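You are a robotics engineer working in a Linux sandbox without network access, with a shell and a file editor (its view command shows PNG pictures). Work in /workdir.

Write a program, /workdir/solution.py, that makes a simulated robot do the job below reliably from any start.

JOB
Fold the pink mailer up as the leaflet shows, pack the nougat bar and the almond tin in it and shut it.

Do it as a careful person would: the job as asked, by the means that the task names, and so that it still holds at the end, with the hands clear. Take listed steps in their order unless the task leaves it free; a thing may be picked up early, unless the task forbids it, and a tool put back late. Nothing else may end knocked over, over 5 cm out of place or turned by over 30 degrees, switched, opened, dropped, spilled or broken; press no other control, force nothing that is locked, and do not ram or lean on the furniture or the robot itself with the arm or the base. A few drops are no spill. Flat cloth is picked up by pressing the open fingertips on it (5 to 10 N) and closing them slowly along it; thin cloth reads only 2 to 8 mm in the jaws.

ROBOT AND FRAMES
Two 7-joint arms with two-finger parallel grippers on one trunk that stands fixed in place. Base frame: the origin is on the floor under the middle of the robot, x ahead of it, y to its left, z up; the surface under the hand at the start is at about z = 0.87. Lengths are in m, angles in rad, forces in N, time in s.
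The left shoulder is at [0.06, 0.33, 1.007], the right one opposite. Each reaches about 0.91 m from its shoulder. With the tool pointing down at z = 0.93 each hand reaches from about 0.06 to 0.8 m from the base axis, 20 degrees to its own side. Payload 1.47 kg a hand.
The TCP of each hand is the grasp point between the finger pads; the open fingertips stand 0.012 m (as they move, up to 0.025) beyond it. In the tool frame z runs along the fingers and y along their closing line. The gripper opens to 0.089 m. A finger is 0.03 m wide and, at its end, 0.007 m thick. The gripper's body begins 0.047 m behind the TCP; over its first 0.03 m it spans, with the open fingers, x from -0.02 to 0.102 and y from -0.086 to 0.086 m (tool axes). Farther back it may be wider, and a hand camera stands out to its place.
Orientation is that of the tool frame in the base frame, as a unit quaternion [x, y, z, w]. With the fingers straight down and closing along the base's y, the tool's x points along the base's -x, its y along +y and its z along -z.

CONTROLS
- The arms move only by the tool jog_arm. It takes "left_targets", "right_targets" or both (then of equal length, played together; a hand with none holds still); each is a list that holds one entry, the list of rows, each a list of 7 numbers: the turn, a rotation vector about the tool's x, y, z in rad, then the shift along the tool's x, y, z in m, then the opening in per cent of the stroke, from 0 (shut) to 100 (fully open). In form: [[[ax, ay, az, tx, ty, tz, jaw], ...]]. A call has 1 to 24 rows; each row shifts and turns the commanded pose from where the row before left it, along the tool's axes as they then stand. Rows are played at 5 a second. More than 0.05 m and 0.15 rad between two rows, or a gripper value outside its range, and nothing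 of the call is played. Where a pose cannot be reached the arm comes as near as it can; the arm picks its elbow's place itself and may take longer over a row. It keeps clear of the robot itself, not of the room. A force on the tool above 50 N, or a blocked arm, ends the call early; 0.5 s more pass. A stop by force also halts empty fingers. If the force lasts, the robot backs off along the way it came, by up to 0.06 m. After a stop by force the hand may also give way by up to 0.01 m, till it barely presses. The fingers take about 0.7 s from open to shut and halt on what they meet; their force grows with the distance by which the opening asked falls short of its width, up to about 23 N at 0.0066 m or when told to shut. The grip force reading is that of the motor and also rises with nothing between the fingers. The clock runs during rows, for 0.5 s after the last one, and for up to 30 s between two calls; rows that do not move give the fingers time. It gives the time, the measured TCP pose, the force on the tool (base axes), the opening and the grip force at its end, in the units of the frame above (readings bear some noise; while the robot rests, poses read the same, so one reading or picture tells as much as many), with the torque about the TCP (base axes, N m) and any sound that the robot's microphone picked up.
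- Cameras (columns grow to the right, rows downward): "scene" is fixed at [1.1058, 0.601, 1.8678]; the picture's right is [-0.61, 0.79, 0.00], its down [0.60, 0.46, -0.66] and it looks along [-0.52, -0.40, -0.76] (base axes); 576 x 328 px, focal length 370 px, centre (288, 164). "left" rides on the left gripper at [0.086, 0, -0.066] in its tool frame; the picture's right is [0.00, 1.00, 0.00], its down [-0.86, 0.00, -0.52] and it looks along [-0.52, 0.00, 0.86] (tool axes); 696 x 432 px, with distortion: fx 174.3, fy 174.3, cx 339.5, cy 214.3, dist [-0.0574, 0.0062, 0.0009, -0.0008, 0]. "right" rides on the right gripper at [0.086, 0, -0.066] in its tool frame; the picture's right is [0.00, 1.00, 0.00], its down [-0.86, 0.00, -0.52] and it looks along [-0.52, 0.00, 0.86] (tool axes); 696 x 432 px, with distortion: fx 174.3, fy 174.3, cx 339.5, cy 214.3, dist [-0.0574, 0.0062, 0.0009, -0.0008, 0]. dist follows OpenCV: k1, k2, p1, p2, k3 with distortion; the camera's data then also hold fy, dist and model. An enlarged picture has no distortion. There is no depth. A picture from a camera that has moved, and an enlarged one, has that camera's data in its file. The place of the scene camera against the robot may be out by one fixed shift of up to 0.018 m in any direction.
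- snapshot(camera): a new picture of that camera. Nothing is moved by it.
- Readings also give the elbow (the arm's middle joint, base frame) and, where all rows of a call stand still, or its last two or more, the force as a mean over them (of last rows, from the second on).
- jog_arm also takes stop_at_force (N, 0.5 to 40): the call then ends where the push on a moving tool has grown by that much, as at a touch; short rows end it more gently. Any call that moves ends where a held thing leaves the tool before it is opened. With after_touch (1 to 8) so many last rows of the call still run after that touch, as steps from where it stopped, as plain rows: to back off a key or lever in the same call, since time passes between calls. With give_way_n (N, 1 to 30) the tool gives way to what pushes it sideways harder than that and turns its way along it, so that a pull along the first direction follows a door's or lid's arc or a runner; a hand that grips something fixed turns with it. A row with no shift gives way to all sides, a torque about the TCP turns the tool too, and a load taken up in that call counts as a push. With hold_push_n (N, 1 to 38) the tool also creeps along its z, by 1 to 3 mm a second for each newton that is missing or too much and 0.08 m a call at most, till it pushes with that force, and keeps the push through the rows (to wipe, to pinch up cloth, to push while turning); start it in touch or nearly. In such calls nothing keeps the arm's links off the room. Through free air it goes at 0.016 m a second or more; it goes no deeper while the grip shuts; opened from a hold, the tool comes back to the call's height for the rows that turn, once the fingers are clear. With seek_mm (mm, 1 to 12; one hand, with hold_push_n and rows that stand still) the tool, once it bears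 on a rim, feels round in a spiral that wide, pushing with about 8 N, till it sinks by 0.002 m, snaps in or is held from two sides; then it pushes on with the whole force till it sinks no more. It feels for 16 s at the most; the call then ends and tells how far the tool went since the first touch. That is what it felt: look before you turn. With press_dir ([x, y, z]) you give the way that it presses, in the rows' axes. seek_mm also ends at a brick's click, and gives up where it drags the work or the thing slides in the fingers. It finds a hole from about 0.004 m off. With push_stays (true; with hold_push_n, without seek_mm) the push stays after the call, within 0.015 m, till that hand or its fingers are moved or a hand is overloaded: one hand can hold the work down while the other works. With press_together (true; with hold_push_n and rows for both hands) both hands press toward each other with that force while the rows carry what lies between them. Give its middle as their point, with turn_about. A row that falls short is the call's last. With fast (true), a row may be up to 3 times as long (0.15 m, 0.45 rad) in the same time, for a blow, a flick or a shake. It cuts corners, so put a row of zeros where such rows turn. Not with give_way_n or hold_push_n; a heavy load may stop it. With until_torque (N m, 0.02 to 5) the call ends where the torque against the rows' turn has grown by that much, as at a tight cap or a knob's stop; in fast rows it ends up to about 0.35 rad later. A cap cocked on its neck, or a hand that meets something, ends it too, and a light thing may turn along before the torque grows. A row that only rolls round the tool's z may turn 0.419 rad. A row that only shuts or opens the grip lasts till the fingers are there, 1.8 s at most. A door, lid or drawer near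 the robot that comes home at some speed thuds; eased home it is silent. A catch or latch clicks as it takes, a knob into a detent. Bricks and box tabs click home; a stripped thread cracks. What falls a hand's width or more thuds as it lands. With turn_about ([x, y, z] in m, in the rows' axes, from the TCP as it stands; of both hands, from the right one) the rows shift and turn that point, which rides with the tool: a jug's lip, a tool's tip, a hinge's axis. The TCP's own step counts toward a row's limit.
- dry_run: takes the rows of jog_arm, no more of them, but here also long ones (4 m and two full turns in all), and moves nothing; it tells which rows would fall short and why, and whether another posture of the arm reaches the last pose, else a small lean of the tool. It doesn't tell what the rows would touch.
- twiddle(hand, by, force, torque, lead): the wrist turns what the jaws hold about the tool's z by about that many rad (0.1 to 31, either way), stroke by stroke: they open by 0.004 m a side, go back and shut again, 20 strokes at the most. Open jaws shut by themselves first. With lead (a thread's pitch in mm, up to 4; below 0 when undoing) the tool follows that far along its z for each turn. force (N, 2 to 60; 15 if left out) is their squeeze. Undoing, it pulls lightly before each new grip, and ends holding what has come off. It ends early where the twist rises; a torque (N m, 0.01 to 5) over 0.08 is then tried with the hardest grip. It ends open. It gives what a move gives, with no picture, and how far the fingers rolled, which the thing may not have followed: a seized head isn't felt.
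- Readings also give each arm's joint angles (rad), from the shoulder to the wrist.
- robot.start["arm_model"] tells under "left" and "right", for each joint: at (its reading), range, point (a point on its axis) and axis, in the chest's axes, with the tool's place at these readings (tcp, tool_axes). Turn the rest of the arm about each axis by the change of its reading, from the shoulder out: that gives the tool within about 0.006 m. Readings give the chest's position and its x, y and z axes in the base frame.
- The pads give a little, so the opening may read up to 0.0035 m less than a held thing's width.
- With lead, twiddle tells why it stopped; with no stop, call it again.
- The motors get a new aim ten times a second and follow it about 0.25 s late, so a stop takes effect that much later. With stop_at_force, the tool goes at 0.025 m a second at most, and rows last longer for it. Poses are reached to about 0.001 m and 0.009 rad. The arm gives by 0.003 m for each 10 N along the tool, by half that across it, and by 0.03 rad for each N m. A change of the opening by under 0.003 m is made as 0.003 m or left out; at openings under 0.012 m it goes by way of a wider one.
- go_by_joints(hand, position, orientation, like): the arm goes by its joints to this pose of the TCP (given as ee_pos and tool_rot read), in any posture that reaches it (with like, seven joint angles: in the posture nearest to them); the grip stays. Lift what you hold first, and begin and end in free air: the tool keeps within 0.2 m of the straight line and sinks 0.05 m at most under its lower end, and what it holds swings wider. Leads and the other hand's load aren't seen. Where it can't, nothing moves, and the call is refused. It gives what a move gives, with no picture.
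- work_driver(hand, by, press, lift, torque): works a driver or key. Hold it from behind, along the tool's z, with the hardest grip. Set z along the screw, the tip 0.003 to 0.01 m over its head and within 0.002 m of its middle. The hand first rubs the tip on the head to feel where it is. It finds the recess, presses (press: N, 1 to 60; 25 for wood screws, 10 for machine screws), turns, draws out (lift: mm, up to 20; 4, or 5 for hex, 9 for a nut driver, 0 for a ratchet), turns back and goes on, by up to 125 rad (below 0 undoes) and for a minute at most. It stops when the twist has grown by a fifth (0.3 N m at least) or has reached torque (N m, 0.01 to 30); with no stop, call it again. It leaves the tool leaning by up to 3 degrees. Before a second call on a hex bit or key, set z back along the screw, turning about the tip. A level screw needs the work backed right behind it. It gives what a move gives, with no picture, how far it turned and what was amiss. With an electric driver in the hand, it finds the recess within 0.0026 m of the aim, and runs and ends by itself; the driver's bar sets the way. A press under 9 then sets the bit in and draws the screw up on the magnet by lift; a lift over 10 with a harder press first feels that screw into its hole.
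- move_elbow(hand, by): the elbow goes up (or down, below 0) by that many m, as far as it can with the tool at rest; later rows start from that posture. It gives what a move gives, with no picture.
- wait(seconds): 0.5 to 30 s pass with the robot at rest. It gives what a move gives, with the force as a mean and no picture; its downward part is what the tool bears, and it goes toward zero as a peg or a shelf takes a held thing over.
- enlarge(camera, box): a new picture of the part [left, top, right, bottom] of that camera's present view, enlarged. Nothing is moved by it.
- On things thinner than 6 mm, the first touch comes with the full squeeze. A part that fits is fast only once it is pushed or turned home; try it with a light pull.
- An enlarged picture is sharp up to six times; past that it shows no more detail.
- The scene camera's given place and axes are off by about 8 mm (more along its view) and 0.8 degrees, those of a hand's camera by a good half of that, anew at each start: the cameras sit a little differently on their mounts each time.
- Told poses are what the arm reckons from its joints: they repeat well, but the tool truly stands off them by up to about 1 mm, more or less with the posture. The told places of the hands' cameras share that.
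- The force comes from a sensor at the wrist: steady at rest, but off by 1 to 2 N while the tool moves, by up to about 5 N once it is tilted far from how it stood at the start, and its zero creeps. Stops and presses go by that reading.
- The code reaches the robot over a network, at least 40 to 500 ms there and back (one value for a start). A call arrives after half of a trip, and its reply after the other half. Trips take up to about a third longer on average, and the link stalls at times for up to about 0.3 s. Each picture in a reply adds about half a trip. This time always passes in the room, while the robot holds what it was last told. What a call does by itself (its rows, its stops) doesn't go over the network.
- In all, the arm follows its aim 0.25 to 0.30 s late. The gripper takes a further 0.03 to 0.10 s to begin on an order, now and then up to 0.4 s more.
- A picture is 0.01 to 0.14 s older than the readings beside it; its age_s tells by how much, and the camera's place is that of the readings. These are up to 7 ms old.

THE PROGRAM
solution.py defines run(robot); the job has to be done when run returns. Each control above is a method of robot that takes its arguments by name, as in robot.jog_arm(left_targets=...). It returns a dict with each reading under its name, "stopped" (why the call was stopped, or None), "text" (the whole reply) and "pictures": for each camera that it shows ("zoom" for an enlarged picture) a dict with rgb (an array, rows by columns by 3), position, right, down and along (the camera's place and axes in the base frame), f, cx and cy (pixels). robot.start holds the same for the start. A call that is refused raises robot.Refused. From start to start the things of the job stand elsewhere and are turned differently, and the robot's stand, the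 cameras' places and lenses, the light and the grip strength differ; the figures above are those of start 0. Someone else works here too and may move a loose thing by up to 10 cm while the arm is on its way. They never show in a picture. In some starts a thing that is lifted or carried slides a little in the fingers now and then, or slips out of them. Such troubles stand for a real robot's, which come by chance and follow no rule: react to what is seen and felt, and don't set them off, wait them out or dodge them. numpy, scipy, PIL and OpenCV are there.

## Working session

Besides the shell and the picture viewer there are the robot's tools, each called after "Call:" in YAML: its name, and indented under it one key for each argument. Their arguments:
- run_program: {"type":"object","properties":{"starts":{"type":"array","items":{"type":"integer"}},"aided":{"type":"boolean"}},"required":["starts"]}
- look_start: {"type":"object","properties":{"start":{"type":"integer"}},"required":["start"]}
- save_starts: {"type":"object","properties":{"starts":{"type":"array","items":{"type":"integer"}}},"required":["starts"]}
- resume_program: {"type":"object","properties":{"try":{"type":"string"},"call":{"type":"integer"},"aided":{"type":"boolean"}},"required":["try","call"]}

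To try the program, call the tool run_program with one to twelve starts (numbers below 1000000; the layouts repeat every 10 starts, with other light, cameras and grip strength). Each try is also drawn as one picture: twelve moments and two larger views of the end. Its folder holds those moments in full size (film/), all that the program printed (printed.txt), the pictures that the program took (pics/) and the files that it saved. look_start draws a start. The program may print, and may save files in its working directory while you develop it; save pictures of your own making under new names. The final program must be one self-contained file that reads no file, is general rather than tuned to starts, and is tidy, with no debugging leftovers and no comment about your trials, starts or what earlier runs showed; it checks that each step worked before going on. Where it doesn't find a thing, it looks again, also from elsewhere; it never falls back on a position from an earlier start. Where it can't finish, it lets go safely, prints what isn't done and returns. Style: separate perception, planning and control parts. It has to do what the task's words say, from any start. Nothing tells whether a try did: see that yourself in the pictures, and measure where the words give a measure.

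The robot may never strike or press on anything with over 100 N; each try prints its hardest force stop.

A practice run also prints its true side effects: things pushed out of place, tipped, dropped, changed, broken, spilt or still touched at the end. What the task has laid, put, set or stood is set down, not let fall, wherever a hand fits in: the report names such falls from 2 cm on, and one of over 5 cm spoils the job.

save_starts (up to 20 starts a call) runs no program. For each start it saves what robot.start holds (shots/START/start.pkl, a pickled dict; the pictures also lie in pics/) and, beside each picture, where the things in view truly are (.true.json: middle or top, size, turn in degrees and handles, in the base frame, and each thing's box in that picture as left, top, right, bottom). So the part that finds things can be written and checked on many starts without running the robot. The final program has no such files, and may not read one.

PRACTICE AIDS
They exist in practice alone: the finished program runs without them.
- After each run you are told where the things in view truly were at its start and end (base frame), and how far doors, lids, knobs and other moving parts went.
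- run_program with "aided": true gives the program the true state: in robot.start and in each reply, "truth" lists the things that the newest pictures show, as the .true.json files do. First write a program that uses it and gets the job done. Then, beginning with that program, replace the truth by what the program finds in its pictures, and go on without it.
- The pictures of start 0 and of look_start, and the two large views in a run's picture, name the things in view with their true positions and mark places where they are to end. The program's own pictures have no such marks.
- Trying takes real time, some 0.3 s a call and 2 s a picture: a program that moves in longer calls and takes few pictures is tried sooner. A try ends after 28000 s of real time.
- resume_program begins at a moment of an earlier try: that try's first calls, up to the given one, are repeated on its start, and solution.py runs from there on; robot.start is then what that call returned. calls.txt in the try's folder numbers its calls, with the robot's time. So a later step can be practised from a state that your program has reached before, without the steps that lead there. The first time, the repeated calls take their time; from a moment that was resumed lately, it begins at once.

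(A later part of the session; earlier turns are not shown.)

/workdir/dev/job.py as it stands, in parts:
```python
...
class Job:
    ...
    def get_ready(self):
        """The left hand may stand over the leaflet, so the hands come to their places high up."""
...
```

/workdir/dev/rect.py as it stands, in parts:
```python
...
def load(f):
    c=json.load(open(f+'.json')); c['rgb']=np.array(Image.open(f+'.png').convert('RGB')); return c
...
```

```bash
cd /workdir/dev; cat dbg.py x2.py r1.py mk.sh lg.sh mock.py rect.py
```

```text
import pickle, os
np.set_printoptions(precision=1, suppress=True, linewidth=160)
SHORT = {'front wall': 'front', 'back wall': 'back', 'lid': 'lid', 'tuck flap': 'tuck'}
for _s in SIDES:
    SHORT.update({f'{_s} front ear': f'{_s} front ear', f'{_s} back ear': f'{_s} back ear', f'{_s} outer wall': f'{_s} outer', f'{_s} wall top': f'{_s} top', f'{_s} inner wall': f'{_s} inner', f'{_s} lid wing': f'{_s} wing'})
def abbr(n): return n if ' ' not in n else ''.join(w[0] for w in n.split()).upper()
def true_angles(r):
    return {SHORT[t['name'][12:]]: t['now'] for t in r.get('truth', []) if t['name'][12:] in SHORT}
def true_thing(r, name):
    return next((t for t in r.get('truth', []) if t['name'] == name), None)
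def true_box(r):
    m = true_thing(r, 'pink mailer')
    a = np.radians(m['yaw']); c = np.array(m['centre'][:2])
    ang = true_angles(r); F = fold(ang); A = [np.zeros(2)]; B = [c]
    for t in r['truth']:
        n = SHORT.get(t['name'][12:])
        if n and PANELS[n].parent == 'floor':
            A.append(PANELS[n].pivot[:2] * MM); B.append(np.array(t['pivot'][:2]))
    A = np.array(A); B = np.array(B); ac = A - A.mean(0); bc = B - B.mean(0)
    w = 0.003
    a = np.arctan2((ac[:, 0] * bc[:, 1] - ac[:, 1] * bc[:, 0]).sum() + w * np.sin(a), (ac * bc).sum() + w * np.cos(a))
    o = B.mean(0) - turn(UP, a)[:2, :2] @ A.mean(0)
    return Pose(o[0], o[1], 0.87, a)
def angs(r):
    m = true_thing(r, 'pink mailer')
    return ' '.join(f'{abbr(k)}={v:.0f}' for k, v in sorted(true_angles(r).items()) if abs(v) > 0.7) + (f" box={m['centre']},{m['yaw']:.0f},{m.get('tilt')}" if m else '')
def zoom_at(robot, c, P, half):
    d = np.array(P) - c['position']; z = d @ c['along']
    u = c['f'] * (d @ c['right']) / z + c['cx']; v = c['f'] * (d @ c['down']) / z + c['cy']
    w = c['f'] * half / z; hh = w * 328 / 576
    return robot.enlarge(camera='scene', box=[int(max(0, u - w)), int(max(0, v - hh)), int(min(576, u + w)), int(min(328, v + hh))])
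class Spy:
    """wraps the robot: logs odd replies, counts calls"""
    def __init__(s, robot):
        s._r = robot; s.start = dict(robot.start); s.start.setdefault('arm_model', pickle.load(open('/workdir/shots/%d/start.pkl' % (START_NO % 20), 'rb'))['arm_model']); s.start['pictures'] = {**{k: robot.snapshot(camera=k)['pictures'][k] for k in ('left', 'right') if k not in s.start.get('pictures', {})}, **s.start.get('pictures', {})}; s.last = robot.start; s.known = {}; s.Refused = robot.Refused; s.n = 0
        s.log = open('log.txt', 'w')
    def __getattr__(s, name):
        def call(**kw):
            r = s.last = getattr(s._r, name)(**kw); s.n += 1
            for t in r.get('truth', []): s.known[t['name']] = t
            known = ('time_s', 'left_', 'right_', 'chest', 'right joints', 'left joints')
            odd = [l for l in r['text'].split('\n') if not l.startswith(known) and 'changed by as much' not in l and 'times; it' not in l and l != 'taken' and not l.startswith('stops so far') and 'left the tool' not in l]
            if odd: s.say(f'  !! #{s.n} {name}', ' | '.join(odd)[:330])
            return r
        return call
    def say(s, *a):
        print(*a, file=s.log, flush=True)

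class Dev(Job):
    def __init__(s, robot):
        super().__init__(Spy(robot)); s.robot = s.hands.robot; s.say = s.robot.say; s.k = 0
        s.box = true_box(robot.start)
    def all_angles(s): return true_angles({'truth': list(s.robot.known.values())})
    def keep(s, tag, views, **more):
        try: b = true_box(s.robot.last)
        except Exception: b = s.box
        s.k += 1
        vs = [dict(v, rgb=cv2.imencode('.png', v['rgb'])[1]) for v in views]
        pickle.dump(dict(tag=tag, n=s.robot.n, views=vs, true=(*b.origin, b.yaw), angles=s.all_angles(), prior=(*s.box.origin, s.box.yaw), prior_angles=dict(s.angles), known=s.robot.known,
                         hands={k: (*s.hands.pose(k), s.hands.opening(k)) for k in HANDS}, **more), open(f'look{s.k:02d}.pkl', 'wb'))
        return b
    def survey(s):
        s.keep('survey', [s.eyes.snapshot(k) for k in ('scene', 'left', 'right')])
    def look(s, *creases, hands=HANDS):
        try: guess = true_box(s.robot.last)
        except Exception: guess = s.box
        views = [s.eyes.photograph(k, outline_points(guess, s.all_angles())) for k in hands]
        s.box = s.keep('look', views, creases=creases); s.angles = s.all_angles()
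        s.say(f'#{s.robot.n} look{s.k}', ' '.join(f'{abbr(k)}={v:.0f}' for k, v in sorted(s.angles.items()) if abs(v) > 1.5), s.box.origin[:2] * 1000, f'{np.degrees(s.box.yaw):.1f}')
    def note(s, hand, tag, finger=None):
        h = s.hands; p, R = h.pose(hand); o = h.opening(hand); off = np.array([0, 0, tip_length(o)])
        if finger is not None: off[1] = np.sign(R[:, 1] @ s.box.axes @ finger) * o / 2
        lag = (p - h.aim[hand][0]) @ s.box.axes / MM
        s.say(f"#{s.robot.n} {tag:7s} {hand[0]} p={s.box.local(p + R @ off * MM)} d={lag} F={h.force(hand) @ s.box.axes} op={o:.1f} {s.changes(h.reading)}")
    def find(s, item, near=None):
        if near is None: v = s.eyes.snapshot(item.hand)
        else: v = s.eyes.photograph(item.hand, near.point([[x, y, 10] for x in (-90, 90) for y in (-90, 90)]))
        s.keep(('find ' if near is None else 'close ') + item.name, [v])
        t = s.robot.known[item.name]; p = np.array(t['centre']); o = p - SHOULDER[item.hand]; b = np.arctan2(o[1], o[0])
        s.say('   found', item.name, p * 1000, t['yaw'])
        return Pose(*p[:2], TABLE_Z, b + wrap(2 * (np.radians(t['yaw']) - b)) / 2 if item is BAR else 0.0)
    def items(s):
        for n in ('nougat bar', 'almond tin'):
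            t = s.robot.known.get(n); s.say(n, t and (s.box.local(t['centre']), t['yaw'] - np.degrees(s.box.yaw)))
    def arm(s, hand):
        s.say('   arm', hand, s.hands.joints(hand), np.array(s.hands.reading[hand + '_elbow']) * 100)
    def changes(s, r):
        now = {abbr(k): f'{v:.0f}'.replace('-0', '0') for k, v in true_angles(r).items()}; old = s.__dict__.setdefault('seen', {})
        out = ' '.join(f'{k}={v}' for k, v in now.items() if abs(float(old.get(k, '0')) - float(v)) > 1); old.update({k: v for k, v in now.items() if f'{k}=' in out}); return out
START_NO = 0
def run(robot):
    e = Dev(robot); h = e.hands
    try: e.work()
    except Trouble as t: e.say('TROUBLE', t); e.arm('left'); e.arm('right'); robot.snapshot(camera='scene')
    except Exception:
        import traceback; e.say('CRASH', traceback.format_exc())
#!/bin/bash
cd /workdir/dev; cat geom.py see.py plan.py ctl.py job.py dbg.py x2.py r1.py > ../solution.py; python3 -m py_compile ../solution.py
#!/bin/bash
cd /workdir; d=$(ls -d runs/*|tail -${2:-1}|head -1); echo $d; cat $d/log.txt | cut -c1-200 | sed 's/box=[^ ]*//' | grep -v '   arm' | tail -${1:-200}
"""kinematic stand-in for the robot: catches crashes and too long rows before a real run"""
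import pickle, sys, os, numpy as np
from scipy.spatial.transform import Rotation as R
os.makedirs('/tmp/mock', exist_ok=True); os.chdir('/tmp/mock')
S = {}; exec(open('/workdir/solution.py').read(), S)
class Mock:
    class Refused(Exception): pass
    def __init__(s):
        s.start = pickle.load(open('/workdir/shots/0/start.pkl', 'rb')); s.r = dict(s.start); s.rows = 0; s.calls = 0
        s.truth = [dict(name='pink mailer', centre=[.49, -.14, .871], yaw=-172.), dict(name='nougat bar', centre=[.64, -.3, .88], yaw=10.), dict(name='almond tin', centre=[.64, .3, .88], yaw=10.)]
        s.truth += [dict(name='pink mailer ' + n, now=v, pivot=[.49, -.14, .87]) for n, v in (('lid', -33), ('tuck flap', 17))]
        s.truth += [dict(name='pink mailer back wall', now=89, pivot=[.498, -.196, .87])]
        s.start['truth'] = s.truth
    def reply(s, **k): s.calls += 1; return dict(s.r, stopped=None, text='taken', truth=s.truth, **k)
    def jog_arm(s, **k):
        for h in ('left', 'right'):
            if h + '_targets' not in k: continue
            rows = k[h + '_targets'][0]; assert 1 <= len(rows) <= 24
            p = np.array(s.r[h + '_ee_pos']); Q = R.from_quat(s.r[h + '_tool_rot'])
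            for row in rows:
                assert np.linalg.norm(row[:3]) <= .15 and np.linalg.norm(row[3:6]) <= .05, row
                p = p + Q.apply(row[3:6]); Q = Q * R.from_rotvec(row[:3])
            s.r[h + '_ee_pos'] = p; s.r[h + '_tool_rot'] = Q.as_quat(); s.r[h + '_opening'] = row[6] * .000889
        s.rows += len(rows); return s.reply()
    def go_by_joints(s, **k): return s.reply()
    def wait(s, **k): s.rows += k['seconds'] * 5; return s.reply()
    def snapshot(s, camera): return s.reply(pictures=s.start['pictures']) if 0 else dict(s.reply(), pictures=s.start['pictures'])
    def enlarge(s, camera, box): assert box[0] < box[2] and box[1] < box[3], box; return dict(s.reply(), pictures={'zoom': s.start['pictures'][camera]})
m = Mock(); S['run'](m); print(m.calls, m.rows / 5); print(open('log.txt').read()[-700:])
import json, numpy as np, cv2
from PIL import Image
def load(f):
    c=json.load(open(f+'.json')); c['rgb']=np.array(Image.open(f+'.png').convert('RGB')); return c
def proj(c,P):
    d=np.asarray(P,float)-np.array(c['position'])
    x=d@np.array(c['right']); y=d@np.array(c['down']); z=d@np.array(c['along'])
    x=x/z;y=y/z
    if 'dist' in c:
        k1,k2,p1,p2,k3=c['dist']; r2=x*x+y*y; f=1+k1*r2+k2*r2*r2
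        x,y=x*f+2*p1*x*y+p2*(r2+2*x*x), y*f+p1*(r2+2*y*y)+2*p2*x*y
    return np.stack([c['f']*x+c['cx'],c['f']*y+c['cy']],-1)
def rect(c,o,a,xr,yr,z,res):
    X,Y=np.meshgrid(np.arange(xr[0],xr[1],res),np.arange(yr[1],yr[0],-res))
    P=np.stack([o[0]+X*np.cos(a)-Y*np.sin(a),o[1]+X*np.sin(a)+Y*np.cos(a),X*0+z],-1)
    uv=(proj(c,P)-0.5).astype(np.float32)
    return cv2.remap(c['rgb'],uv[...,0],uv[...,1],cv2.INTER_CUBIC)
```

```bash
cd /workdir; ls runs | tail -12; sed -n '/== roll l/,/== wing r/p' runs/040_start4/log.txt | cut -c1-220
```

```text
036_start0
036_start2
036_start7
037_start7
038_start7
039_start2
040_start0
040_start1
040_start3
040_start4
040_start6
040_start8
== roll l
#183 under   r p=[-207.1  -14.1   16.4] d=[-0.2  0.9  0.3] F=[ 0.4 -0.8 -1.2] op=0.0 front=83 RO=4 back=87
#184 down    l p=[ 51.1 -56.7  32.6] d=[-0.4 -0.2  3.8] F=[1.8 0.4 5.4] op=2.9 LI=6 front=90 LT=6 RO=1 LO=13
#185 raised  r p=[-97.3 -14.  114.1] d=[-0.2  1.   0.6] F=[-0.6 -0.8 -0.9] op=0.0 LO=83
#186 over    r p=[-63.5   0.8  61.1] d=[-0.1  0.9  1. ] F=[-0.8 -0.3  0.7] op=61.2 LT=75 LI=12 LO=90 LBE=90
#187 in      r p=[-79.    0.2  30.7] d=[0.1 0.4 1.8] F=[-0.7 -1.   2.3] op=22.3 LT=99 LI=60
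#189 rock-1.0 r p=[-84.    1.1  31.6] d=[0.5 1.3 1.3] F=[ 1.2 -0.9  1.7] op=16.9 LT=81 LI=86 LFE=92
#190 rock3.0 r p=[-85.    0.3  32. ] d=[-0.4  0.4  1.7] F=[-1.1 -0.   2.8] op=13.0 LT=72 LI=102 LFE=90
#191 rock7.0 r p=[-84.9   1.2  32.3] d=[0.5 1.4 2. ] F=[-0.3 -0.5  2.9] op=11.9 LT=68 LI=109
#192 rock11.0 r p=[-84.    1.   32.8] d=[1.2 1.3 2.6] F=[0.7 0.5 4.7] op=14.0 LT=62 LI=111
#194 rock-1.0 r p=[-84.7   0.6  25.9] d=[0.  0.6 1.4] F=[-3.   0.3 -0.2] op=9.4 LT=67 LI=113
#196 dragged r p=[-84.3  -0.2  25.6] d=[0. 0. 0.] F=[-5.8 11.5 25.3] op=9.4 LI=111 LT=69
#200 above   r p=[-84.4   0.2  68.9] d=[-0.5  0.1 -0.6] F=[-0.3 -0.7 -0.6] op=0.0 LT=75 LI=104
  !! #201 jog_arm heard: click, click
#201 pressed r p=[-82.8  -0.6  65.1] d=[0. 0. 0.] F=[-1.5 10.5 24. ] op=0.0 LT=94 LI=86
#203 locked  r p=[-84.3   0.8  87.7] d=[-0.  -0.2 -0.2] F=[-0.4 -0.5 -0.7] op=0.0 
#205 look21 back=88 front=90 LBE=90 LFE=90 LI=86 LO=90 LT=93 lid=-33 RBE=91 RFE=94 tuck=18 [480.6 -68.2] 100.8
== roll r
#207 carried l p=[ 52.2 -55.4  35.8] d=[0.6 0.7 4. ] F=[-1.2 -0.7  4.6] op=2.9 
#213 look22 back=88 front=90 LBE=90 LFE=90 LI=86 LO=90 LT=93 lid=-34 RBE=91 RFE=94 tuck=18 [532.1 -47.2] -114.8
#216 handle  l p=[-51.9 -56.3  32.4] d=[0.2 0.2 0.6] F=[-0.  -0.3  0.5] op=2.9 lid=-34
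#217 look23 back=88 front=90 LBE=90 LFE=90 LI=86 LO=90 LT=93 lid=-34 RBE=91 RFE=94 tuck=18 [532.2 -47.4] -114.7
#220 under   r p=[206.  -14.7  15.9] d=[-1.   0.3 -0.2] F=[-0.   0.8 -0.9] op=0.0 
#221 down    l p=[-51.2 -55.4  32.6] d=[1.1 1.1 3.8] F=[-0.6 -0.6  4.2] op=3.2 RI=6 RT=7 RO=13
#222 raised  r p=[ 96.8 -14.7 113.8] d=[-0.4  0.1  0.4] F=[ 0.7  1.  -1. ] op=0.0 RO=84
#223 over    r p=[63.3  0.2 62. ] d=[-0.   0.2  1.8] F=[-0.   0.1  0.7] op=61.6 RT=74 RI=12 RO=90
#225 in      r p=[78.7  0.9 30.5] d=[-0.4  0.7  1.6] F=[-1.   0.8  2.4] op=22.3 RT=99 RI=60 RFE=93
#227 rock-1.0 r p=[83.  -0.2 31.6] d=[-1.5 -0.2  1.3] F=[-2.2  0.7  2. ] op=17.3 RT=82 RI=85 RFE=91
#228 rock3.0 r p=[84.4 -0.4 31.7] d=[-0.2 -0.4  1.4] F=[-2.1  1.   2.2] op=13.0 RT=72 RI=102
#229 rock7.0 r p=[84.8 -0.  31.7] d=[-0.7 -0.   1.4] F=[-4.7  2.1  1.9] op=11.5 RT=68 RI=109
#230 rock11.0 r p=[83.8 -0.3 32.3] d=[-1.4 -0.3  2.1] F=[-3.9  1.5  4.5] op=13.7 RT=62 RI=112
#232 rock-1.0 r p=[84.  -0.  24.6] d=[-0.8 -0.1  0.1] F=[1.9 2.  0.1] op=9.4 RT=67
#234 dragged r p=[83.3  0.3 24.4] d=[0. 0. 0.] F=[11.5 -2.5 26.3] op=9.4 
#238 above   r p=[84.4  0.3 69.8] d=[0.5 0.3 0.3] F=[ 0.   0.7 -0.4] op=0.0 RI=64 RT=53 RFE=89 RBE=89 RO=52
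#239 pressed r p=[80.5  0.5 64.9] d=[0. 0. 0.] F=[ 6.3 -2.  24.2] op=0.0 RI=68 RT=51 RFE=111 RO=54 RBE=110
#241 locked  r p=[84.   0.7 90.1] d=[ 0.1  0.  -0.1] F=[-0.1  0.6 -0.8] op=0.0 RFE=95 RBE=91 RO=52
#245 look24 back=88 front=90 LBE=90 LFE=90 LI=86 LO=90 LT=93 lid=-34 RBE=91 RFE=95 RI=67 RO=52 RT=51 tuck=18 [533.3 -47.3] -114.6
== wing r
```

```bash
cd /workdir; sed -n '/== roll l/,/== wing r/p' runs/040_start0/log.txt | cut -c1-220; echo; cat runs/040_start1/log.txt | cut -c1-250 | tail -22
```

```text
== roll l
#183 under   r p=[-207.1  -15.    16.1] d=[-0.2 -0.1  0. ] F=[ 0.5 -0.4 -0.7] op=0.0 front=83 RO=4 back=86
#184 down    l p=[ 50.7 -57.5  31.1] d=[-0.1 -0.2  2.3] F=[0.5 0.3 4.5] op=3.1 LI=6 front=90 LT=6 RO=1 LO=13
#185 raised  r p=[-97.2 -15.  113. ] d=[ 0.2  0.1 -0.3] F=[-0.2 -0.1 -0.7] op=0.0 LO=84
#186 over    r p=[-63.2  -0.2  60.2] d=[ 0.2 -0.2 -0. ] F=[0.4 0.2 1. ] op=61.6 LT=77 LI=12 LO=90 LBE=90
#187 in      r p=[-78.8  -0.7  29.9] d=[ 0.3 -0.6  1. ] F=[0.2 0.9 2.2] op=22.2 LT=98 LI=61 LFE=93
#189 rock-1.0 r p=[-83.6  -0.3  30.8] d=[ 0.8 -0.2  0.5] F=[ 2.4 -0.6  1.9] op=17.9 LT=84 LI=83
#190 rock3.0 r p=[-85.1  -0.4  31.3] d=[-0.4 -0.3  1. ] F=[0.6 0.7 3.2] op=14.0 LT=74 LI=99 LFE=90
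#191 rock7.0 r p=[-85.1   0.1  31.6] d=[0.3 0.3 1.3] F=[ 0.9 -0.2  3. ] op=12.1 LT=68 LI=108
#192 rock11.0 r p=[-84.   -0.3  32. ] d=[ 1.2 -0.1  1.8] F=[1.8 1.9 4.9] op=14.0 LT=62 LI=110
#194 rock-1.0 r p=[-84.7   0.2  24.6] d=[0.1 0.2 0.1] F=[-2.1  0.1 -0.2] op=9.4 LI=112 LT=68
  !! #196 jog_arm heard: click, click
#196 dragged r p=[-84.2  -2.3  20. ] d=[0. 0. 0.] F=[-4.7  9.6 23.3] op=9.7 LI=100 LT=81
#200 above   r p=[-84.4   0.2  69.8] d=[-0.6  0.2  0.3] F=[0.3 0.1 0. ] op=0.0 back=88
#201 pressed r p=[-83.   -0.4  65. ] d=[0. 0. 0.] F=[-1.  10.2 24.1] op=0.0 LT=92 LI=88
#203 locked  r p=[-84.5   0.3  88.5] d=[-0.4 -0.2 -0.1] F=[ 0.2  0.1 -0.3] op=0.0 
#205 look21 back=88 front=90 LBE=90 LFE=90 LI=88 LO=90 LT=91 lid=-33 RBE=91 RFE=94 tuck=18 [479.  -69.6] 99.7
== roll r
#207 carried l p=[ 50.6 -57.8  32. ] d=[ 0.  -0.6  0.2] F=[ 0.1 -0.3  0.1] op=2.7 
#212 look22 back=88 front=90 LBE=90 LFE=90 LI=88 LO=90 LT=91 lid=-34 RBE=91 RFE=94 tuck=18 [528.8 -49.2] -114.7
#215 handle  l p=[-52.8 -56.5  32.9] d=[-0.9 -0.   1.1] F=[-0.2 -0.1  0. ] op=2.7 
#216 look23 back=88 front=90 LBE=90 LFE=90 LI=88 LO=90 LT=91 lid=-34 RBE=91 RFE=94 tuck=18 [528.8 -49.4] -114.7
#219 under   r p=[206.5 -14.   16. ] d=[-0.4  1.  -0.1] F=[-0.4  0.  -0.6] op=0.0 
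#220 down    l p=[-52.4 -56.   32.9] d=[-0.1  0.3  4.1] F=[-0.4 -1.9  5. ] op=2.7 RI=6 RT=7 RO=13
#221 raised  r p=[ 97.2 -13.9 114. ] d=[-0.1  1.2  0.6] F=[-0.3 -0.1 -0.8] op=0.0 RO=84
#222 over    r p=[63.3  1.2 60.2] d=[-0.1  1.2  0.1] F=[-0.   0.2  0.9] op=60.8 RT=76 RI=12 RO=90
#223 in      r p=[78.4  0.6 28.4] d=[-0.8  0.7 -0.5] F=[-1.3 -1.3  1.7] op=23.0 RT=99 RI=60
#225 rock-1.0 r p=[84.1  0.4 30.4] d=[-0.5  0.6  0.1] F=[-1.2 -1.1  1.6] op=17.9 RT=83 RI=84 RFE=92 RBE=90
#226 rock3.0 r p=[84.3  0.5 30.1] d=[-0.6  0.6 -0.2] F=[ 0.1 -0.5  0.3] op=14.8 RT=75 RI=96 RFE=90
#227 rock7.0 r p=[84.7  0.4 30.5] d=[-0.6  0.5  0.2] F=[ 0.6 -0.4 -0. ] op=12.1 RT=69 RI=107
#228 rock11.0 r p=[83.7  0.7 30.9] d=[-1.5  0.7  0.7] F=[-2.4 -1.2 -0.4] op=14.4 RT=62 RI=110
#230 rock-1.0 r p=[85.   1.1 24.8] d=[0.2 1.2 0.3] F=[2.1 0.4 0.3] op=9.4 RI=112 RT=68
  !! #232 jog_arm heard: click, click
#232 dragged r p=[84.1  1.4 20.9] d=[0. 0. 0.] F=[11.9 -4.  24.7] op=9.7 RI=100 RT=80
#236 above   r p=[84.7  0.4 69.4] d=[ 1.   0.3 -0.1] F=[ 0.  -0.3 -0.1] op=0.0 
#237 pressed r p=[83.5  0.5 65.1] d=[0. 0. 0.] F=[ 7.9 -2.8 24.2] op=0.0 RT=92 RI=88
#239 locked  r p=[84.   0.2 90.7] d=[-0.   0.1 -0.2] F=[-0.  -0.2 -0.5] op=0.0 
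#243 look24 back=89 front=90 LBE=90 LFE=90 LI=88 LO=90 LT=91 lid=-34 RBE=90 RFE=90 RI=88 RO=90 RT=92 tuck=18 [528.6 -50. ] -115.1
== wing r

   found nougat bar [ 583. -240.  879.] 17.0
   found nougat bar [ 583. -240.  879.] 17.0
#13 grip    r p=[  14.5 -276.5    4.8] d=[ 0.   0.3 -0.4] F=[-0.1  0.2 -0.1] op=34.4 
#16 set     r p=[  22.4 -581.5    5. ] d=[-0.4  0.7 -0.4] F=[-0.1  0.2 -1.1] op=34.4 
#21 look4  [524.3  31.1] 9.3
#24 on      l p=[ 24.6 166.1   2.7] d=[0.8 0.4 7. ] F=[-4.1  2.5 11. ] op=0.0 
#24 on      r p=[-15.5 -81.1   2.6] d=[ 1.2 -0.   6.9] F=[-3.8 -2.  10.8] op=0.0 
#25 slid    l p=[-18.7   4.4   2.4] d=[3.  2.5 6.7] F=[ 0.7  4.5 10.7] op=0.0 
#25 slid    r p=[ -59.  -242.9    2.6] d=[3.1 1.9 6.9] F=[0.7 3.9 9.6] op=0.0 
#28 look5  [ 511.8 -118. ] 9.8
#31 on      l p=[ 23.6 159.9   2.3] d=[ 0.1 -0.3  6.6] F=[-4.3  4.1 11.8] op=0.0 
#31 on      r p=[-18.7 -85.4   2.5] d=[0.2 0.8 6.8] F=[-5.3 -0.9 12.6] op=0.0 
#32 slid    l p=[-4.7 69.3  2.6] d=[2.4 0.9 6.9] F=[ 1.3  4.1 10.1] op=0.0 
#32 slid    r p=[ -45.9 -174.3    2.4] d=[3.5 3.6 6.7] F=[ 1.4  5.  12. ] op=0.0 
#35 look6  [ 502.  -203.2] 9.9
#38 on      l p=[106.2  91.4   3.9] d=[-2.  -0.8  6.8] F=[-1.1  1.9  8.2] op=0.0 
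#38 on      r p=[-107.4  -32.7    2.5] d=[0.6 0.4 6.8] F=[-5.8  0.2 15.4] op=0.0 
  !! #39 jog_arm stopped in row 8 (right hand): the force on the tool passed its limit at 50 N (the readings are from after the stop); the commanded pose is now the measured one
TROUBLE stopped in row 8 (right hand): the force on the tool passed its limit at 50 N (the readings are from after the stop); the commanded pose is now the measured one
   arm left [ 0.6  0.5  0.1  1.7 -0.1  0.9 -0. ] [ 20.4  22.8 124.6]
   arm right [-0.3 -0.1  0.4  2.4  0.1  0.9 -0.1] [  7.1 -31.  130.4]
```

```bash
cd /workdir; tail -5 runs/040_start6/log.txt | cut -c1-500; tail -7 runs/040_start3/log.txt | cut -c1-400; ls runs/040_start1 | tr '\n' ' '; cat runs/040_start1/printed.txt | head; python3 - <<'E'
import pickle
for i in range(20):
    s=pickle.load(open(f'shots/{i}/start.pkl','rb')); print(i, s['left_ee_pos'], s['right_ee_pos'])
E
```

```text
  !! #3 jog_arm right hand out of reach, approached as far as the arm can: row 14 (row 14: the arm would meet the robot's body; short by 0.004 m and 0.122 rad)
TROUBLE a pose was out of reach
   arm left [ 0.4 -0.6  0.2  2.1 -0.2  1.3  0.6] [ -6.3  37.9 127.3]
   arm right [ 2.4 -1.4 -0.2  1.7 -1.1  2.7 -3.1] [ 27.5 -51.  110.8]
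#151 look17 back=80 front=90 LBE=-35 LFE=-10 lid=-35 RBE=92 RFE=95 tuck=18 [531.  -50.2] -114.8
== ears l
#153 carried l p=[-52.2 -56.9  31.7] d=[-0.3  0.2 -0.1] F=[-0.1  0.2  0.2] op=2.9 LBE=-29 lid=-36
  !! #156 jog_arm left hand out of reach, approached as far as the arm can: row 1 (row 1: the arm is stretched; short by 0.007 m and 0.0 rad)
TROUBLE a pose was out of reach
   arm left [ 0.7  0.9  0.1  0.4 -0.1  1.8 -0.6] [ 25.9  15.1 113.7]
   arm right [-0.1 -0.7 -0.1  2.3  0.   1.1 -0.1] [ -9.6 -32.4 126. ]
calls.txt film film.png log.txt look01.pkl look02.pkl look03.pkl look04.pkl look05.pkl look06.pkl pics printed.txt solution.py 0 [0.3222, 0.6332, 1.194] [0.4727, -0.6398, 1.1666]
1 [0.3249, 0.6306, 1.138] [0.3812, -0.0905, 1.1853]
2 [0.3834, 0.5665, 1.1469] [0.3192, -0.6354, 1.1511]
3 [0.3663, 0.1369, 1.2048] [0.3335, -0.206, 1.1978]
4 [0.2816, 0.6635, 1.2091] [0.391, -0.0255, 1.1895]
5 [0.3305, 0.6257, 1.136] [0.3786, -0.1003, 1.1706]
6 [0.3578, 0.16, 1.1505] [0.327, -0.3303, 1.1502]
7 [0.4206, 0.6994, 1.113] [0.4537, -0.6639, 1.0833]
8 [0.3704, 0.1265, 1.208] [0.3374, -0.6192, 1.1796]
9 [0.3064, 0.6454, 1.1703] [0.3928, -0.5539, 1.1285]
10 [0.3413, 0.1924, 1.208] [0.377, -0.1045, 1.2041]
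11 [0.325, 0.22, 1.2076] [0.3806, -0.0923, 1.1257]
12 [0.3689, 0.1312, 1.2087] [0.3191, -0.6356, 1.1209]
13 [0.368, 0.132, 1.1977] [0.3527, -0.1694, 1.1572]
14 [0.2811, 0.6641, 1.1966] [0.4091, -0.5266, 1.1433]
15 [0.3303, 0.6257, 1.1215] [0.4649, -0.6505, 1.1445]
16 [0.3732, 0.1179, 1.2038] [0.4337, -0.329, 1.096]
17 [0.3397, 0.6162, 1.1591] [0.3675, -0.1354, 1.1843]
18 [0.367, 0.1357, 1.2003] [0.3368, -0.6194, 1.1699]
19 [0.3846, 0.2582, 1.1368] [0.3924, -0.5533, 1.1721]
```

```bash
cd /workdir; python3 - <<'E'
import pickle, numpy as np
np.set_printoptions(precision=2,suppress=True,linewidth=200)
for i in range(20):
    s=pickle.load(open(f'shots/{i}/start.pkl','rb')); print(i, np.array(s['left_joint angles']), np.array(s['right_joint angles']), np.array(s['right_elbow']), s['left_tool_rot'], s['right_tool_rot'], s['chest position'])
E
cat runs/040_start6/calls.txt | cut -c1-200
```

```text
0 [-0.75 -0.17 -0.09  1.57 -0.02  1.75  2.3 ] [-0.37  0.23 -0.34  1.19  0.08  1.74  2.45] [ 0.16 -0.39  1.28] [0.0, 1.0, 0.0, 0.0] [0.0, 1.0, 0.0, 0.0] [-0.0, -0.0001, 1.007]
1 [-0.59 -0.24 -0.22  1.8  -0.05  1.58  2.34] [ 0.72 -0.19 -0.07  1.61 -0.01  1.72 -2.49] [ 0.06 -0.33  1.3 ] [0.001, 1.0, -0.001, 0.001] [0.0, 1.0, 0.0, 0.0] [-0.0002, 0.0, 1.0072]
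2 [-0.71 -0.23  0.07  1.77  0.02  1.6   2.49] [-0.41 -0.24 -0.38  1.75 -0.09  1.62  2.36] [ 0.03 -0.34  1.3 ] [0.001, 1.0, 0.001, 0.002] [0.0, 1.0, 0.0, 0.0] [-0.0, -0.0, 1.007]
3 [ 1.08 -0.31 -0.39  1.64 -0.12  1.8  -2.46] [ 1.21 -0.58 -0.46  1.81 -0.26  1.85 -2.39] [ 0.04 -0.45  1.28] [0.001, 1.0, 0.001, -0.001] [0.0, 1.0, 0.0, 0.0] [-0.0001, 0.0, 1.0069]
4 [-0.57 -0.16 -0.35  1.5  -0.06  1.79  2.21] [ 0.64 -0.01  0.1   1.41  0.    1.74 -2.4 ] [ 0.1 -0.3  1.3] [0.002, 1.0, 0.0, 0.0] [0.0, 1.0, 0.0, 0.0] [0.0, 0.0001, 1.0069]
5 [-0.58 -0.24 -0.21  1.8  -0.05  1.57  2.36] [ 0.79 -0.23 -0.14  1.7  -0.03  1.68 -2.48] [ 0.05 -0.35  1.3 ] [0.001, 1.0, 0.0, 0.0] [0.0, 1.0, 0.0, 0.001] [-0.0001, -0.0004, 1.0069]
6 [ 1.15 -0.48 -0.44  1.91 -0.2   1.67 -2.41] [ 1.1  -0.89 -0.54  2.05 -0.43  1.88 -2.54] [-0.   -0.52  1.23] [0.0, 1.0, 0.0, 0.0] [-0.001, 1.0, -0.001, 0.0] [-0.0, 0.0001, 1.0069]
7 [-0.64  0.15 -0.18  1.44  0.03  1.55  2.33] [-0.6   0.14 -0.12  1.54  0.01  1.46  2.43] [ 0.13 -0.39  1.29] [0.0, 1.0, 0.0, 0.0] [0.0, 1.0, 0.0, 0.0] [0.0001, -0.0, 1.0068]
8 [ 0.94 -0.26 -0.28  1.6  -0.07  1.8  -2.49] [-0.54 -0.2  -0.22  1.63 -0.04  1.7   2.38] [ 0.05 -0.34  1.3 ] [0.0, 1.0, 0.0, 0.0] [-0.001, 1.0, -0.001, 0.0] [0.0001, 0.0001, 1.0069]
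9 [-0.69 -0.21 -0.18  1.67 -0.04  1.68  2.27] [-0.88 -0.25  0.24  1.83  0.06  1.55  2.5 ] [ 0.05 -0.3   1.3 ] [0.001, 1.0, 0.0, -0.001] [0.001, 1.0, -0.002, 0.002] [0.0, 0.0, 1.007]
10 [ 1.16 -0.51 -0.44  1.75 -0.22  1.85 -2.43] [ 0.76 -0.2  -0.12  1.56 -0.02  1.78 -2.5 ] [ 0.06 -0.34  1.3 ] [0.0, 1.0, 0.0, 0.0] [-0.001, 1.0, 0.0, 0.001] [0.0001, 0.0, 1.0068]
11 [ 1.29 -0.64 -0.48  1.8  -0.3   1.91 -2.35] [ 0.83 -0.25 -0.16  1.84 -0.04  1.55 -2.47] [ 0.05 -0.35  1.3 ] [-0.001, 1.0, 0.0, 0.001] [0.0, 1.0, 0.0, -0.001] [-0.0, -0.0, 1.007]
12 [ 1.08 -0.29 -0.39  1.61 -0.11  1.8  -2.46] [-0.77 -0.25 -0.08  1.86 -0.02  1.53  2.29] [ 0.04 -0.32  1.3 ] [0.0, 1.0, 0.0, 0.0] [0.0, 1.0, 0.0, 0.0] [-0.0, 0.0, 1.0071]
13 [ 1.   -0.3  -0.32  1.66 -0.1   1.77 -2.47] [ 1.17 -0.5  -0.45  1.9  -0.21  1.7  -2.4 ] [ 0.04 -0.43  1.29] [-0.001, 1.0, 0.0, -0.001] [-0.001, 1.0, 0.0, -0.002] [-0.0, 0.0001, 1.007]
14 [-0.88 -0.17 -0.09  1.56 -0.02  1.75  2.17] [-1.2  -0.28  0.56  1.77  0.15  1.61  2.49] [ 0.07 -0.28  1.3 ] [0.0, 1.0, 0.0, 0.0] [0.0, 1.0, 0.001, -0.001] [0.0001, -0.0, 1.0072]
15 [-0.76 -0.25 -0.06  1.85 -0.01  1.53  2.32] [-0.47  0.19 -0.24  1.3   0.05  1.66  2.44] [ 0.15 -0.39  1.28] [0.0, 1.0, 0.0, 0.0] [0.001, 1.0, 0.001, 0.0] [0.0001, -0.0001, 1.007]
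16 [ 0.91 -0.24 -0.25  1.6  -0.06  1.78 -2.48] [ 0.82 -0.46 -0.63  2.01 -0.27  1.51 -2.88] [ 0.02 -0.42  1.29] [-0.001, 1.0, 0.0, 0.001] [0.0, 1.0, 0.0, 0.0] [0.0, -0.0001, 1.0071]
17 [-0.82 -0.22  0.02  1.72  0.    1.64  2.34] [ 1.05 -0.34 -0.36  1.72 -0.12  1.73 -2.46] [ 0.05 -0.38  1.3 ] [0.0, 1.0, -0.001, 0.0] [0.0, 1.0, 0.0, 0.0] [-0.0001, -0.0001, 1.0071]
18 [ 0.8  -0.29 -0.18  1.66 -0.05  1.77 -2.52] [-0.49 -0.21 -0.27  1.67 -0.06  1.68  2.39] [ 0.04 -0.34  1.3 ] [0.002, 1.0, 0.0, 0.002] [0.0, 1.0, 0.001, -0.001] [0.0001, 0.0, 1.0072]
19 [ 1.44 -0.76 -0.73  1.96 -0.48  1.78 -2.38] [-1.   -0.22  0.34  1.66  0.07  1.68  2.48] [ 0.07 -0.31  1.3 ] [0.0, 1.0, 0.0, 0.0] [0.0, 1.0, 0.0, 0.0] [-0.0001, -0.0, 1.0071]
1 3.4 s jog_arm
2 7.6 s jog_arm
3 11.0 s jog_arm
4 11.1 s snapshot
```

```bash
cd /workdir; python3 - <<'E'
import json, numpy as np
for i in range(10):
    t=json.load(open(f'shots/{i}/pics/000_scene.true.json'))
    t=t if isinstance(t,list) else t.get('things',t)
    print(i, [(x['name'][:14], x.get('centre', x.get('top')), x.get('size'), x.get('yaw')) for x in t if not x['name'].startswith('pink mailer ')])
E
```

```text
0 [('pink mailer', [0.603, 0.062, 0.871], [0.176, 0.113, 0.003], 165.0), ('nougat bar', [0.662, -0.239, 0.879], [0.115, 0.036, 0.019], 75.0), ('almond tin', [0.64, 0.388, 0.88], [0.055, 0.055, 0.02], 77.0), ('mailer leaflet', [0.446, 0.559, 1.003], [0.42, 0.193, 0.265], 84.0)]
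1 [('pink mailer', [0.524, 0.031, 0.871], [0.176, 0.113, 0.003], 9.0), ('nougat bar', [0.583, -0.24, 0.879], [0.115, 0.036, 0.019], 17.0), ('almond tin', [0.583, 0.416, 0.88], [0.055, 0.055, 0.02], 118.0), ('mailer leaflet', [0.418, 0.545, 1.003], [0.42, 0.193, 0.265], 94.0)]
2 [('pink mailer', [0.581, -0.102, 0.871], [0.176, 0.113, 0.003], -49.0), ('nougat bar', [0.625, -0.327, 0.879], [0.115, 0.036, 0.019], -94.0), ('almond tin', [0.66, 0.272, 0.88], [0.055, 0.055, 0.02], 107.0), ('mailer leaflet', [0.483, 0.416, 1.003], [0.42, 0.193, 0.265], 91.0)]
3 [('pink mailer', [0.621, -0.038, 0.871], [0.176, 0.113, 0.003], 68.0), ('nougat bar', [0.64, -0.449, 0.879], [0.115, 0.036, 0.019], 168.0), ('almond tin', [0.658, 0.26, 0.88], [0.055, 0.055, 0.02], 90.0), ('mailer leaflet', [0.455, 0.443, 1.003], [0.42, 0.193, 0.265], 87.0)]
4 [('pink mailer', [0.517, 0.129, 0.871], [0.176, 0.113, 0.003], 162.0), ('nougat bar', [0.671, -0.126, 0.879], [0.115, 0.036, 0.019], 48.0), ('almond tin', [0.689, 0.443, 0.88], [0.055, 0.055, 0.02], 57.0), ('mailer leaflet', [0.439, 0.618, 1.003], [0.42, 0.193, 0.265], 88.0)]
5 [('pink mailer', [0.554, 0.05, 0.871], [0.176, 0.113, 0.003], 154.0), ('nougat bar', [0.573, -0.273, 0.879], [0.115, 0.036, 0.019], -9.0), ('almond tin', [0.632, 0.357, 0.88], [0.055, 0.055, 0.02], 90.0), ('mailer leaflet', [0.422, 0.569, 1.003], [0.42, 0.193, 0.265], 81.0)]
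6 [('pink mailer', [0.578, -0.003, 0.871], [0.176, 0.113, 0.003], 42.0), ('nougat bar', [0.605, -0.338, 0.879], [0.115, 0.036, 0.019], 13.0), ('almond tin', [0.597, 0.3, 0.88], [0.055, 0.055, 0.02], 79.0), ('mailer leaflet', [0.436, 0.475, 1.003], [0.42, 0.193, 0.265], 88.0)]
7 [('pink mailer', [0.576, 0.013, 0.871], [0.176, 0.113, 0.003], -4.0), ('nougat bar', [0.618, -0.272, 0.879], [0.115, 0.036, 0.019], -21.0), ('almond tin', [0.587, 0.368, 0.88], [0.055, 0.055, 0.02], 84.0), ('mailer leaflet', [0.412, 0.534, 1.003], [0.42, 0.193, 0.265], 92.0)]
8 [('pink mailer', [0.637, -0.024, 0.871], [0.176, 0.113, 0.003], 55.0), ('nougat bar', [0.709, -0.371, 0.879], [0.115, 0.036, 0.019], -71.0), ('almond tin', [0.688, 0.252, 0.88], [0.055, 0.055, 0.02], 126.0)]
9 [('pink mailer', [0.571, 0.084, 0.871], [0.176, 0.113, 0.003], 49.0), ('nougat bar', [0.597, -0.204, 0.879], [0.115, 0.036, 0.019], 16.0), ('almond tin', [0.635, 0.418, 0.88], [0.055, 0.055, 0.02], 90.0), ('mailer leaflet', [0.43, 0.594, 1.003], [0.42, 0.193, 0.265], 93.0)]
```

View /workdir/runs/040_start0/film.png

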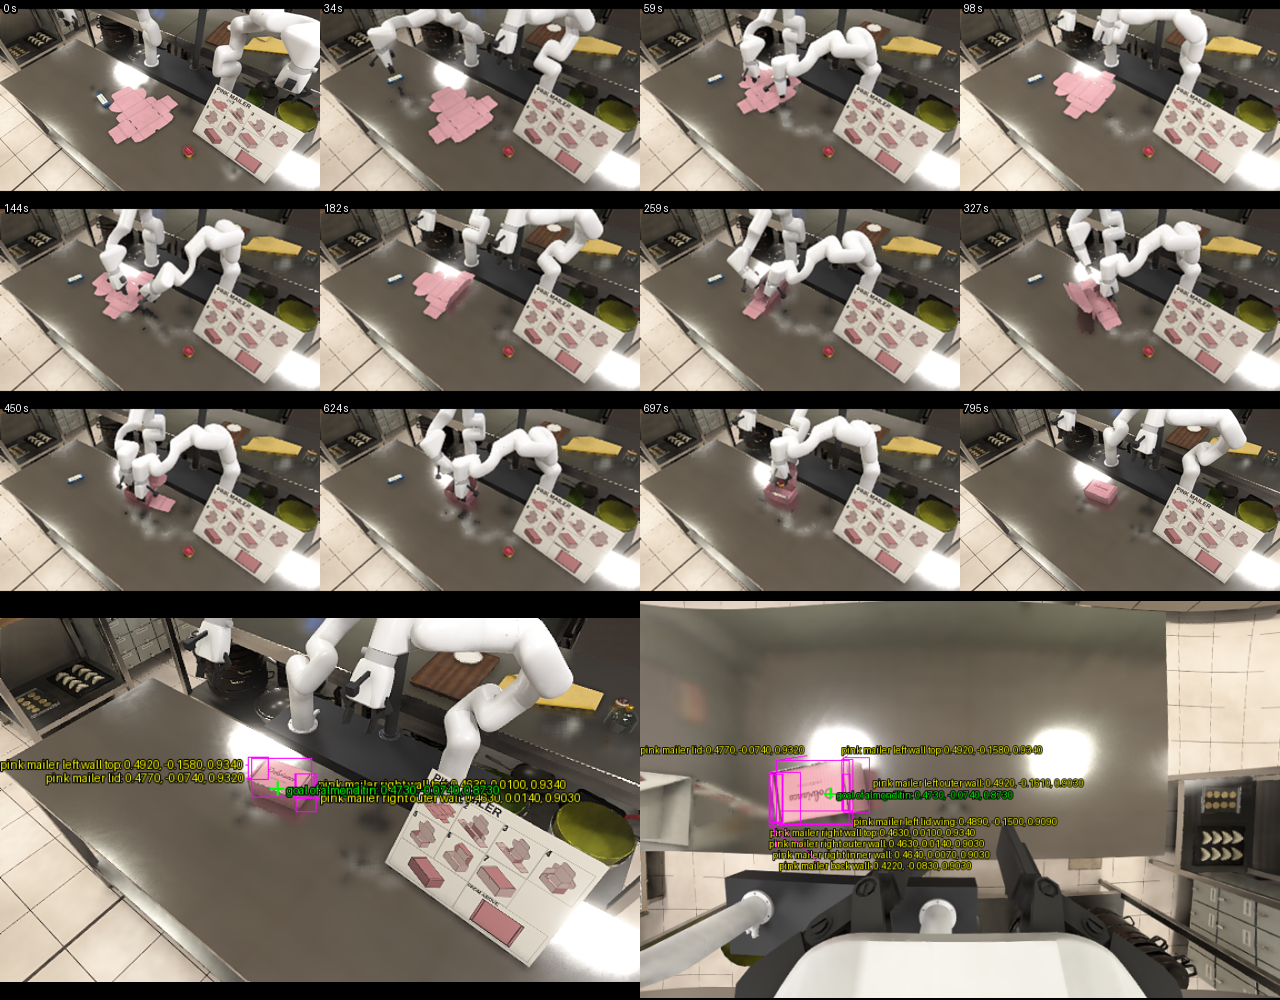

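```bash
cd /workdir/dev
cat > dat.py <<'E'
import pickle, glob, cv2, numpy as np
def looks(run):
    out=[]
    for f in sorted(glob.glob(f'/workdir/runs/{run}/look*.pkl')):
        d=pickle.load(open(f,'rb')); d['file']=f
        for v in d['views']: v['rgb']=cv2.imdecode(v['rgb'],cv2.IMREAD_UNCHANGED)
        out.append(d)
    return out
def sheet(ims, path, cols=3, w=464):
    ims=[cv2.resize(i,(w,int(w*434/696)),interpolation=cv2.INTER_AREA) for i in ims]
    while len(ims)%cols: ims.append(ims[0]*0)
    cv2.imwrite(path, np.vstack([np.hstack(ims[k:k+cols]) for k in range(0,len(ims),cols)])[...,::-1])
E
python3 - <<'E'
from dat import *
L=looks('040_start0')
for i,d in enumerate(L): print(i,d['tag'],d['n'],[v['camera'][0] for v in d['views']],d.get('creases'))
pick=[(4,0),(12,0),(15,1),(16,0),(17,0),(20,0),(23,0),(24,0),(27,0),(27,1),(len(L)-2,0),(len(L)-1,1)]
ims=[]
for i,k in pick:
    v=L[i]['views'][min(k,len(L[i]['views'])-1)]['rgb'].copy(); cv2.putText(v,str(i),(5,30),0,1,(255,255,0),2); ims.append(v)
sheet(ims,'/tmp/a.png')
E
```

```text
0 survey 8 ['s', 'l', 'r'] None
1 find nougat bar 9 ['r'] None
2 close nougat bar 11 ['r'] None
3 look 21 ['l', 'r'] ()
4 look 28 ['l', 'r'] ()
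5 look 35 ['l', 'r'] ()
6 look 42 ['l', 'r'] ()
7 look 49 ['l', 'r'] ()
8 calibrate 61 ['l', 'l', 'l', 'r', 'r', 'r'] None
9 look 66 ['l'] ()
10 look 74 ['l'] ('front',)
11 look 90 ['l', 'r'] ('front', 'right front ear', 'left front ear')
12 look 95 ['r'] ()
13 look 108 ['r'] ('tuck',)
14 look 128 ['l', 'r'] ('back', 'lid', 'tuck', 'right back ear', 'left back ear')
15 look 133 ['r'] ('back', 'lid')
16 look 149 ['r'] ('back', 'lid', 'right front ear', 'right back ear')
17 look 156 ['l', 'r'] ('front', 'back', 'lid')
18 look 160 ['r'] ('back', 'lid')
19 look 176 ['r'] ('back', 'lid', 'left front ear', 'left back ear')
20 look 205 ['r'] ('back', 'lid', 'left outer', 'left top', 'left inner')
21 look 212 ['l', 'r'] ('front', 'back', 'lid')
22 look 216 ['r'] ('back', 'lid')
23 look 243 ['r'] ('back', 'lid', 'right outer', 'right top', 'right inner')
24 look 254 ['r'] ('lid', 'right wing')
25 look 261 ['l', 'r'] ('front', 'back', 'lid')
26 look 265 ['r'] ('back', 'lid')
27 look 274 ['r'] ('lid', 'left wing')
28 look 279 ['l', 'r'] ('lid',)
29 find nougat bar 280 ['r'] None
30 close nougat bar 282 ['r'] None
31 over nougat bar 287 ['r'] None
32 bar in 297 ['r'] None
33 look 301 ['l', 'r'] ('lid',)
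34 find almond tin 302 ['l'] None
35 close almond tin 304 ['l'] None
36 over almond tin 308 ['l'] None
37 tin in 313 ['l'] None
38 look 316 ['l', 'r'] ('lid',)
39 look 320 ['r'] ('lid', 'tuck')
40 look 330 ['r'] ('lid', 'tuck')
41 look 348 ['l', 'r'] ('lid', 'tuck')
```

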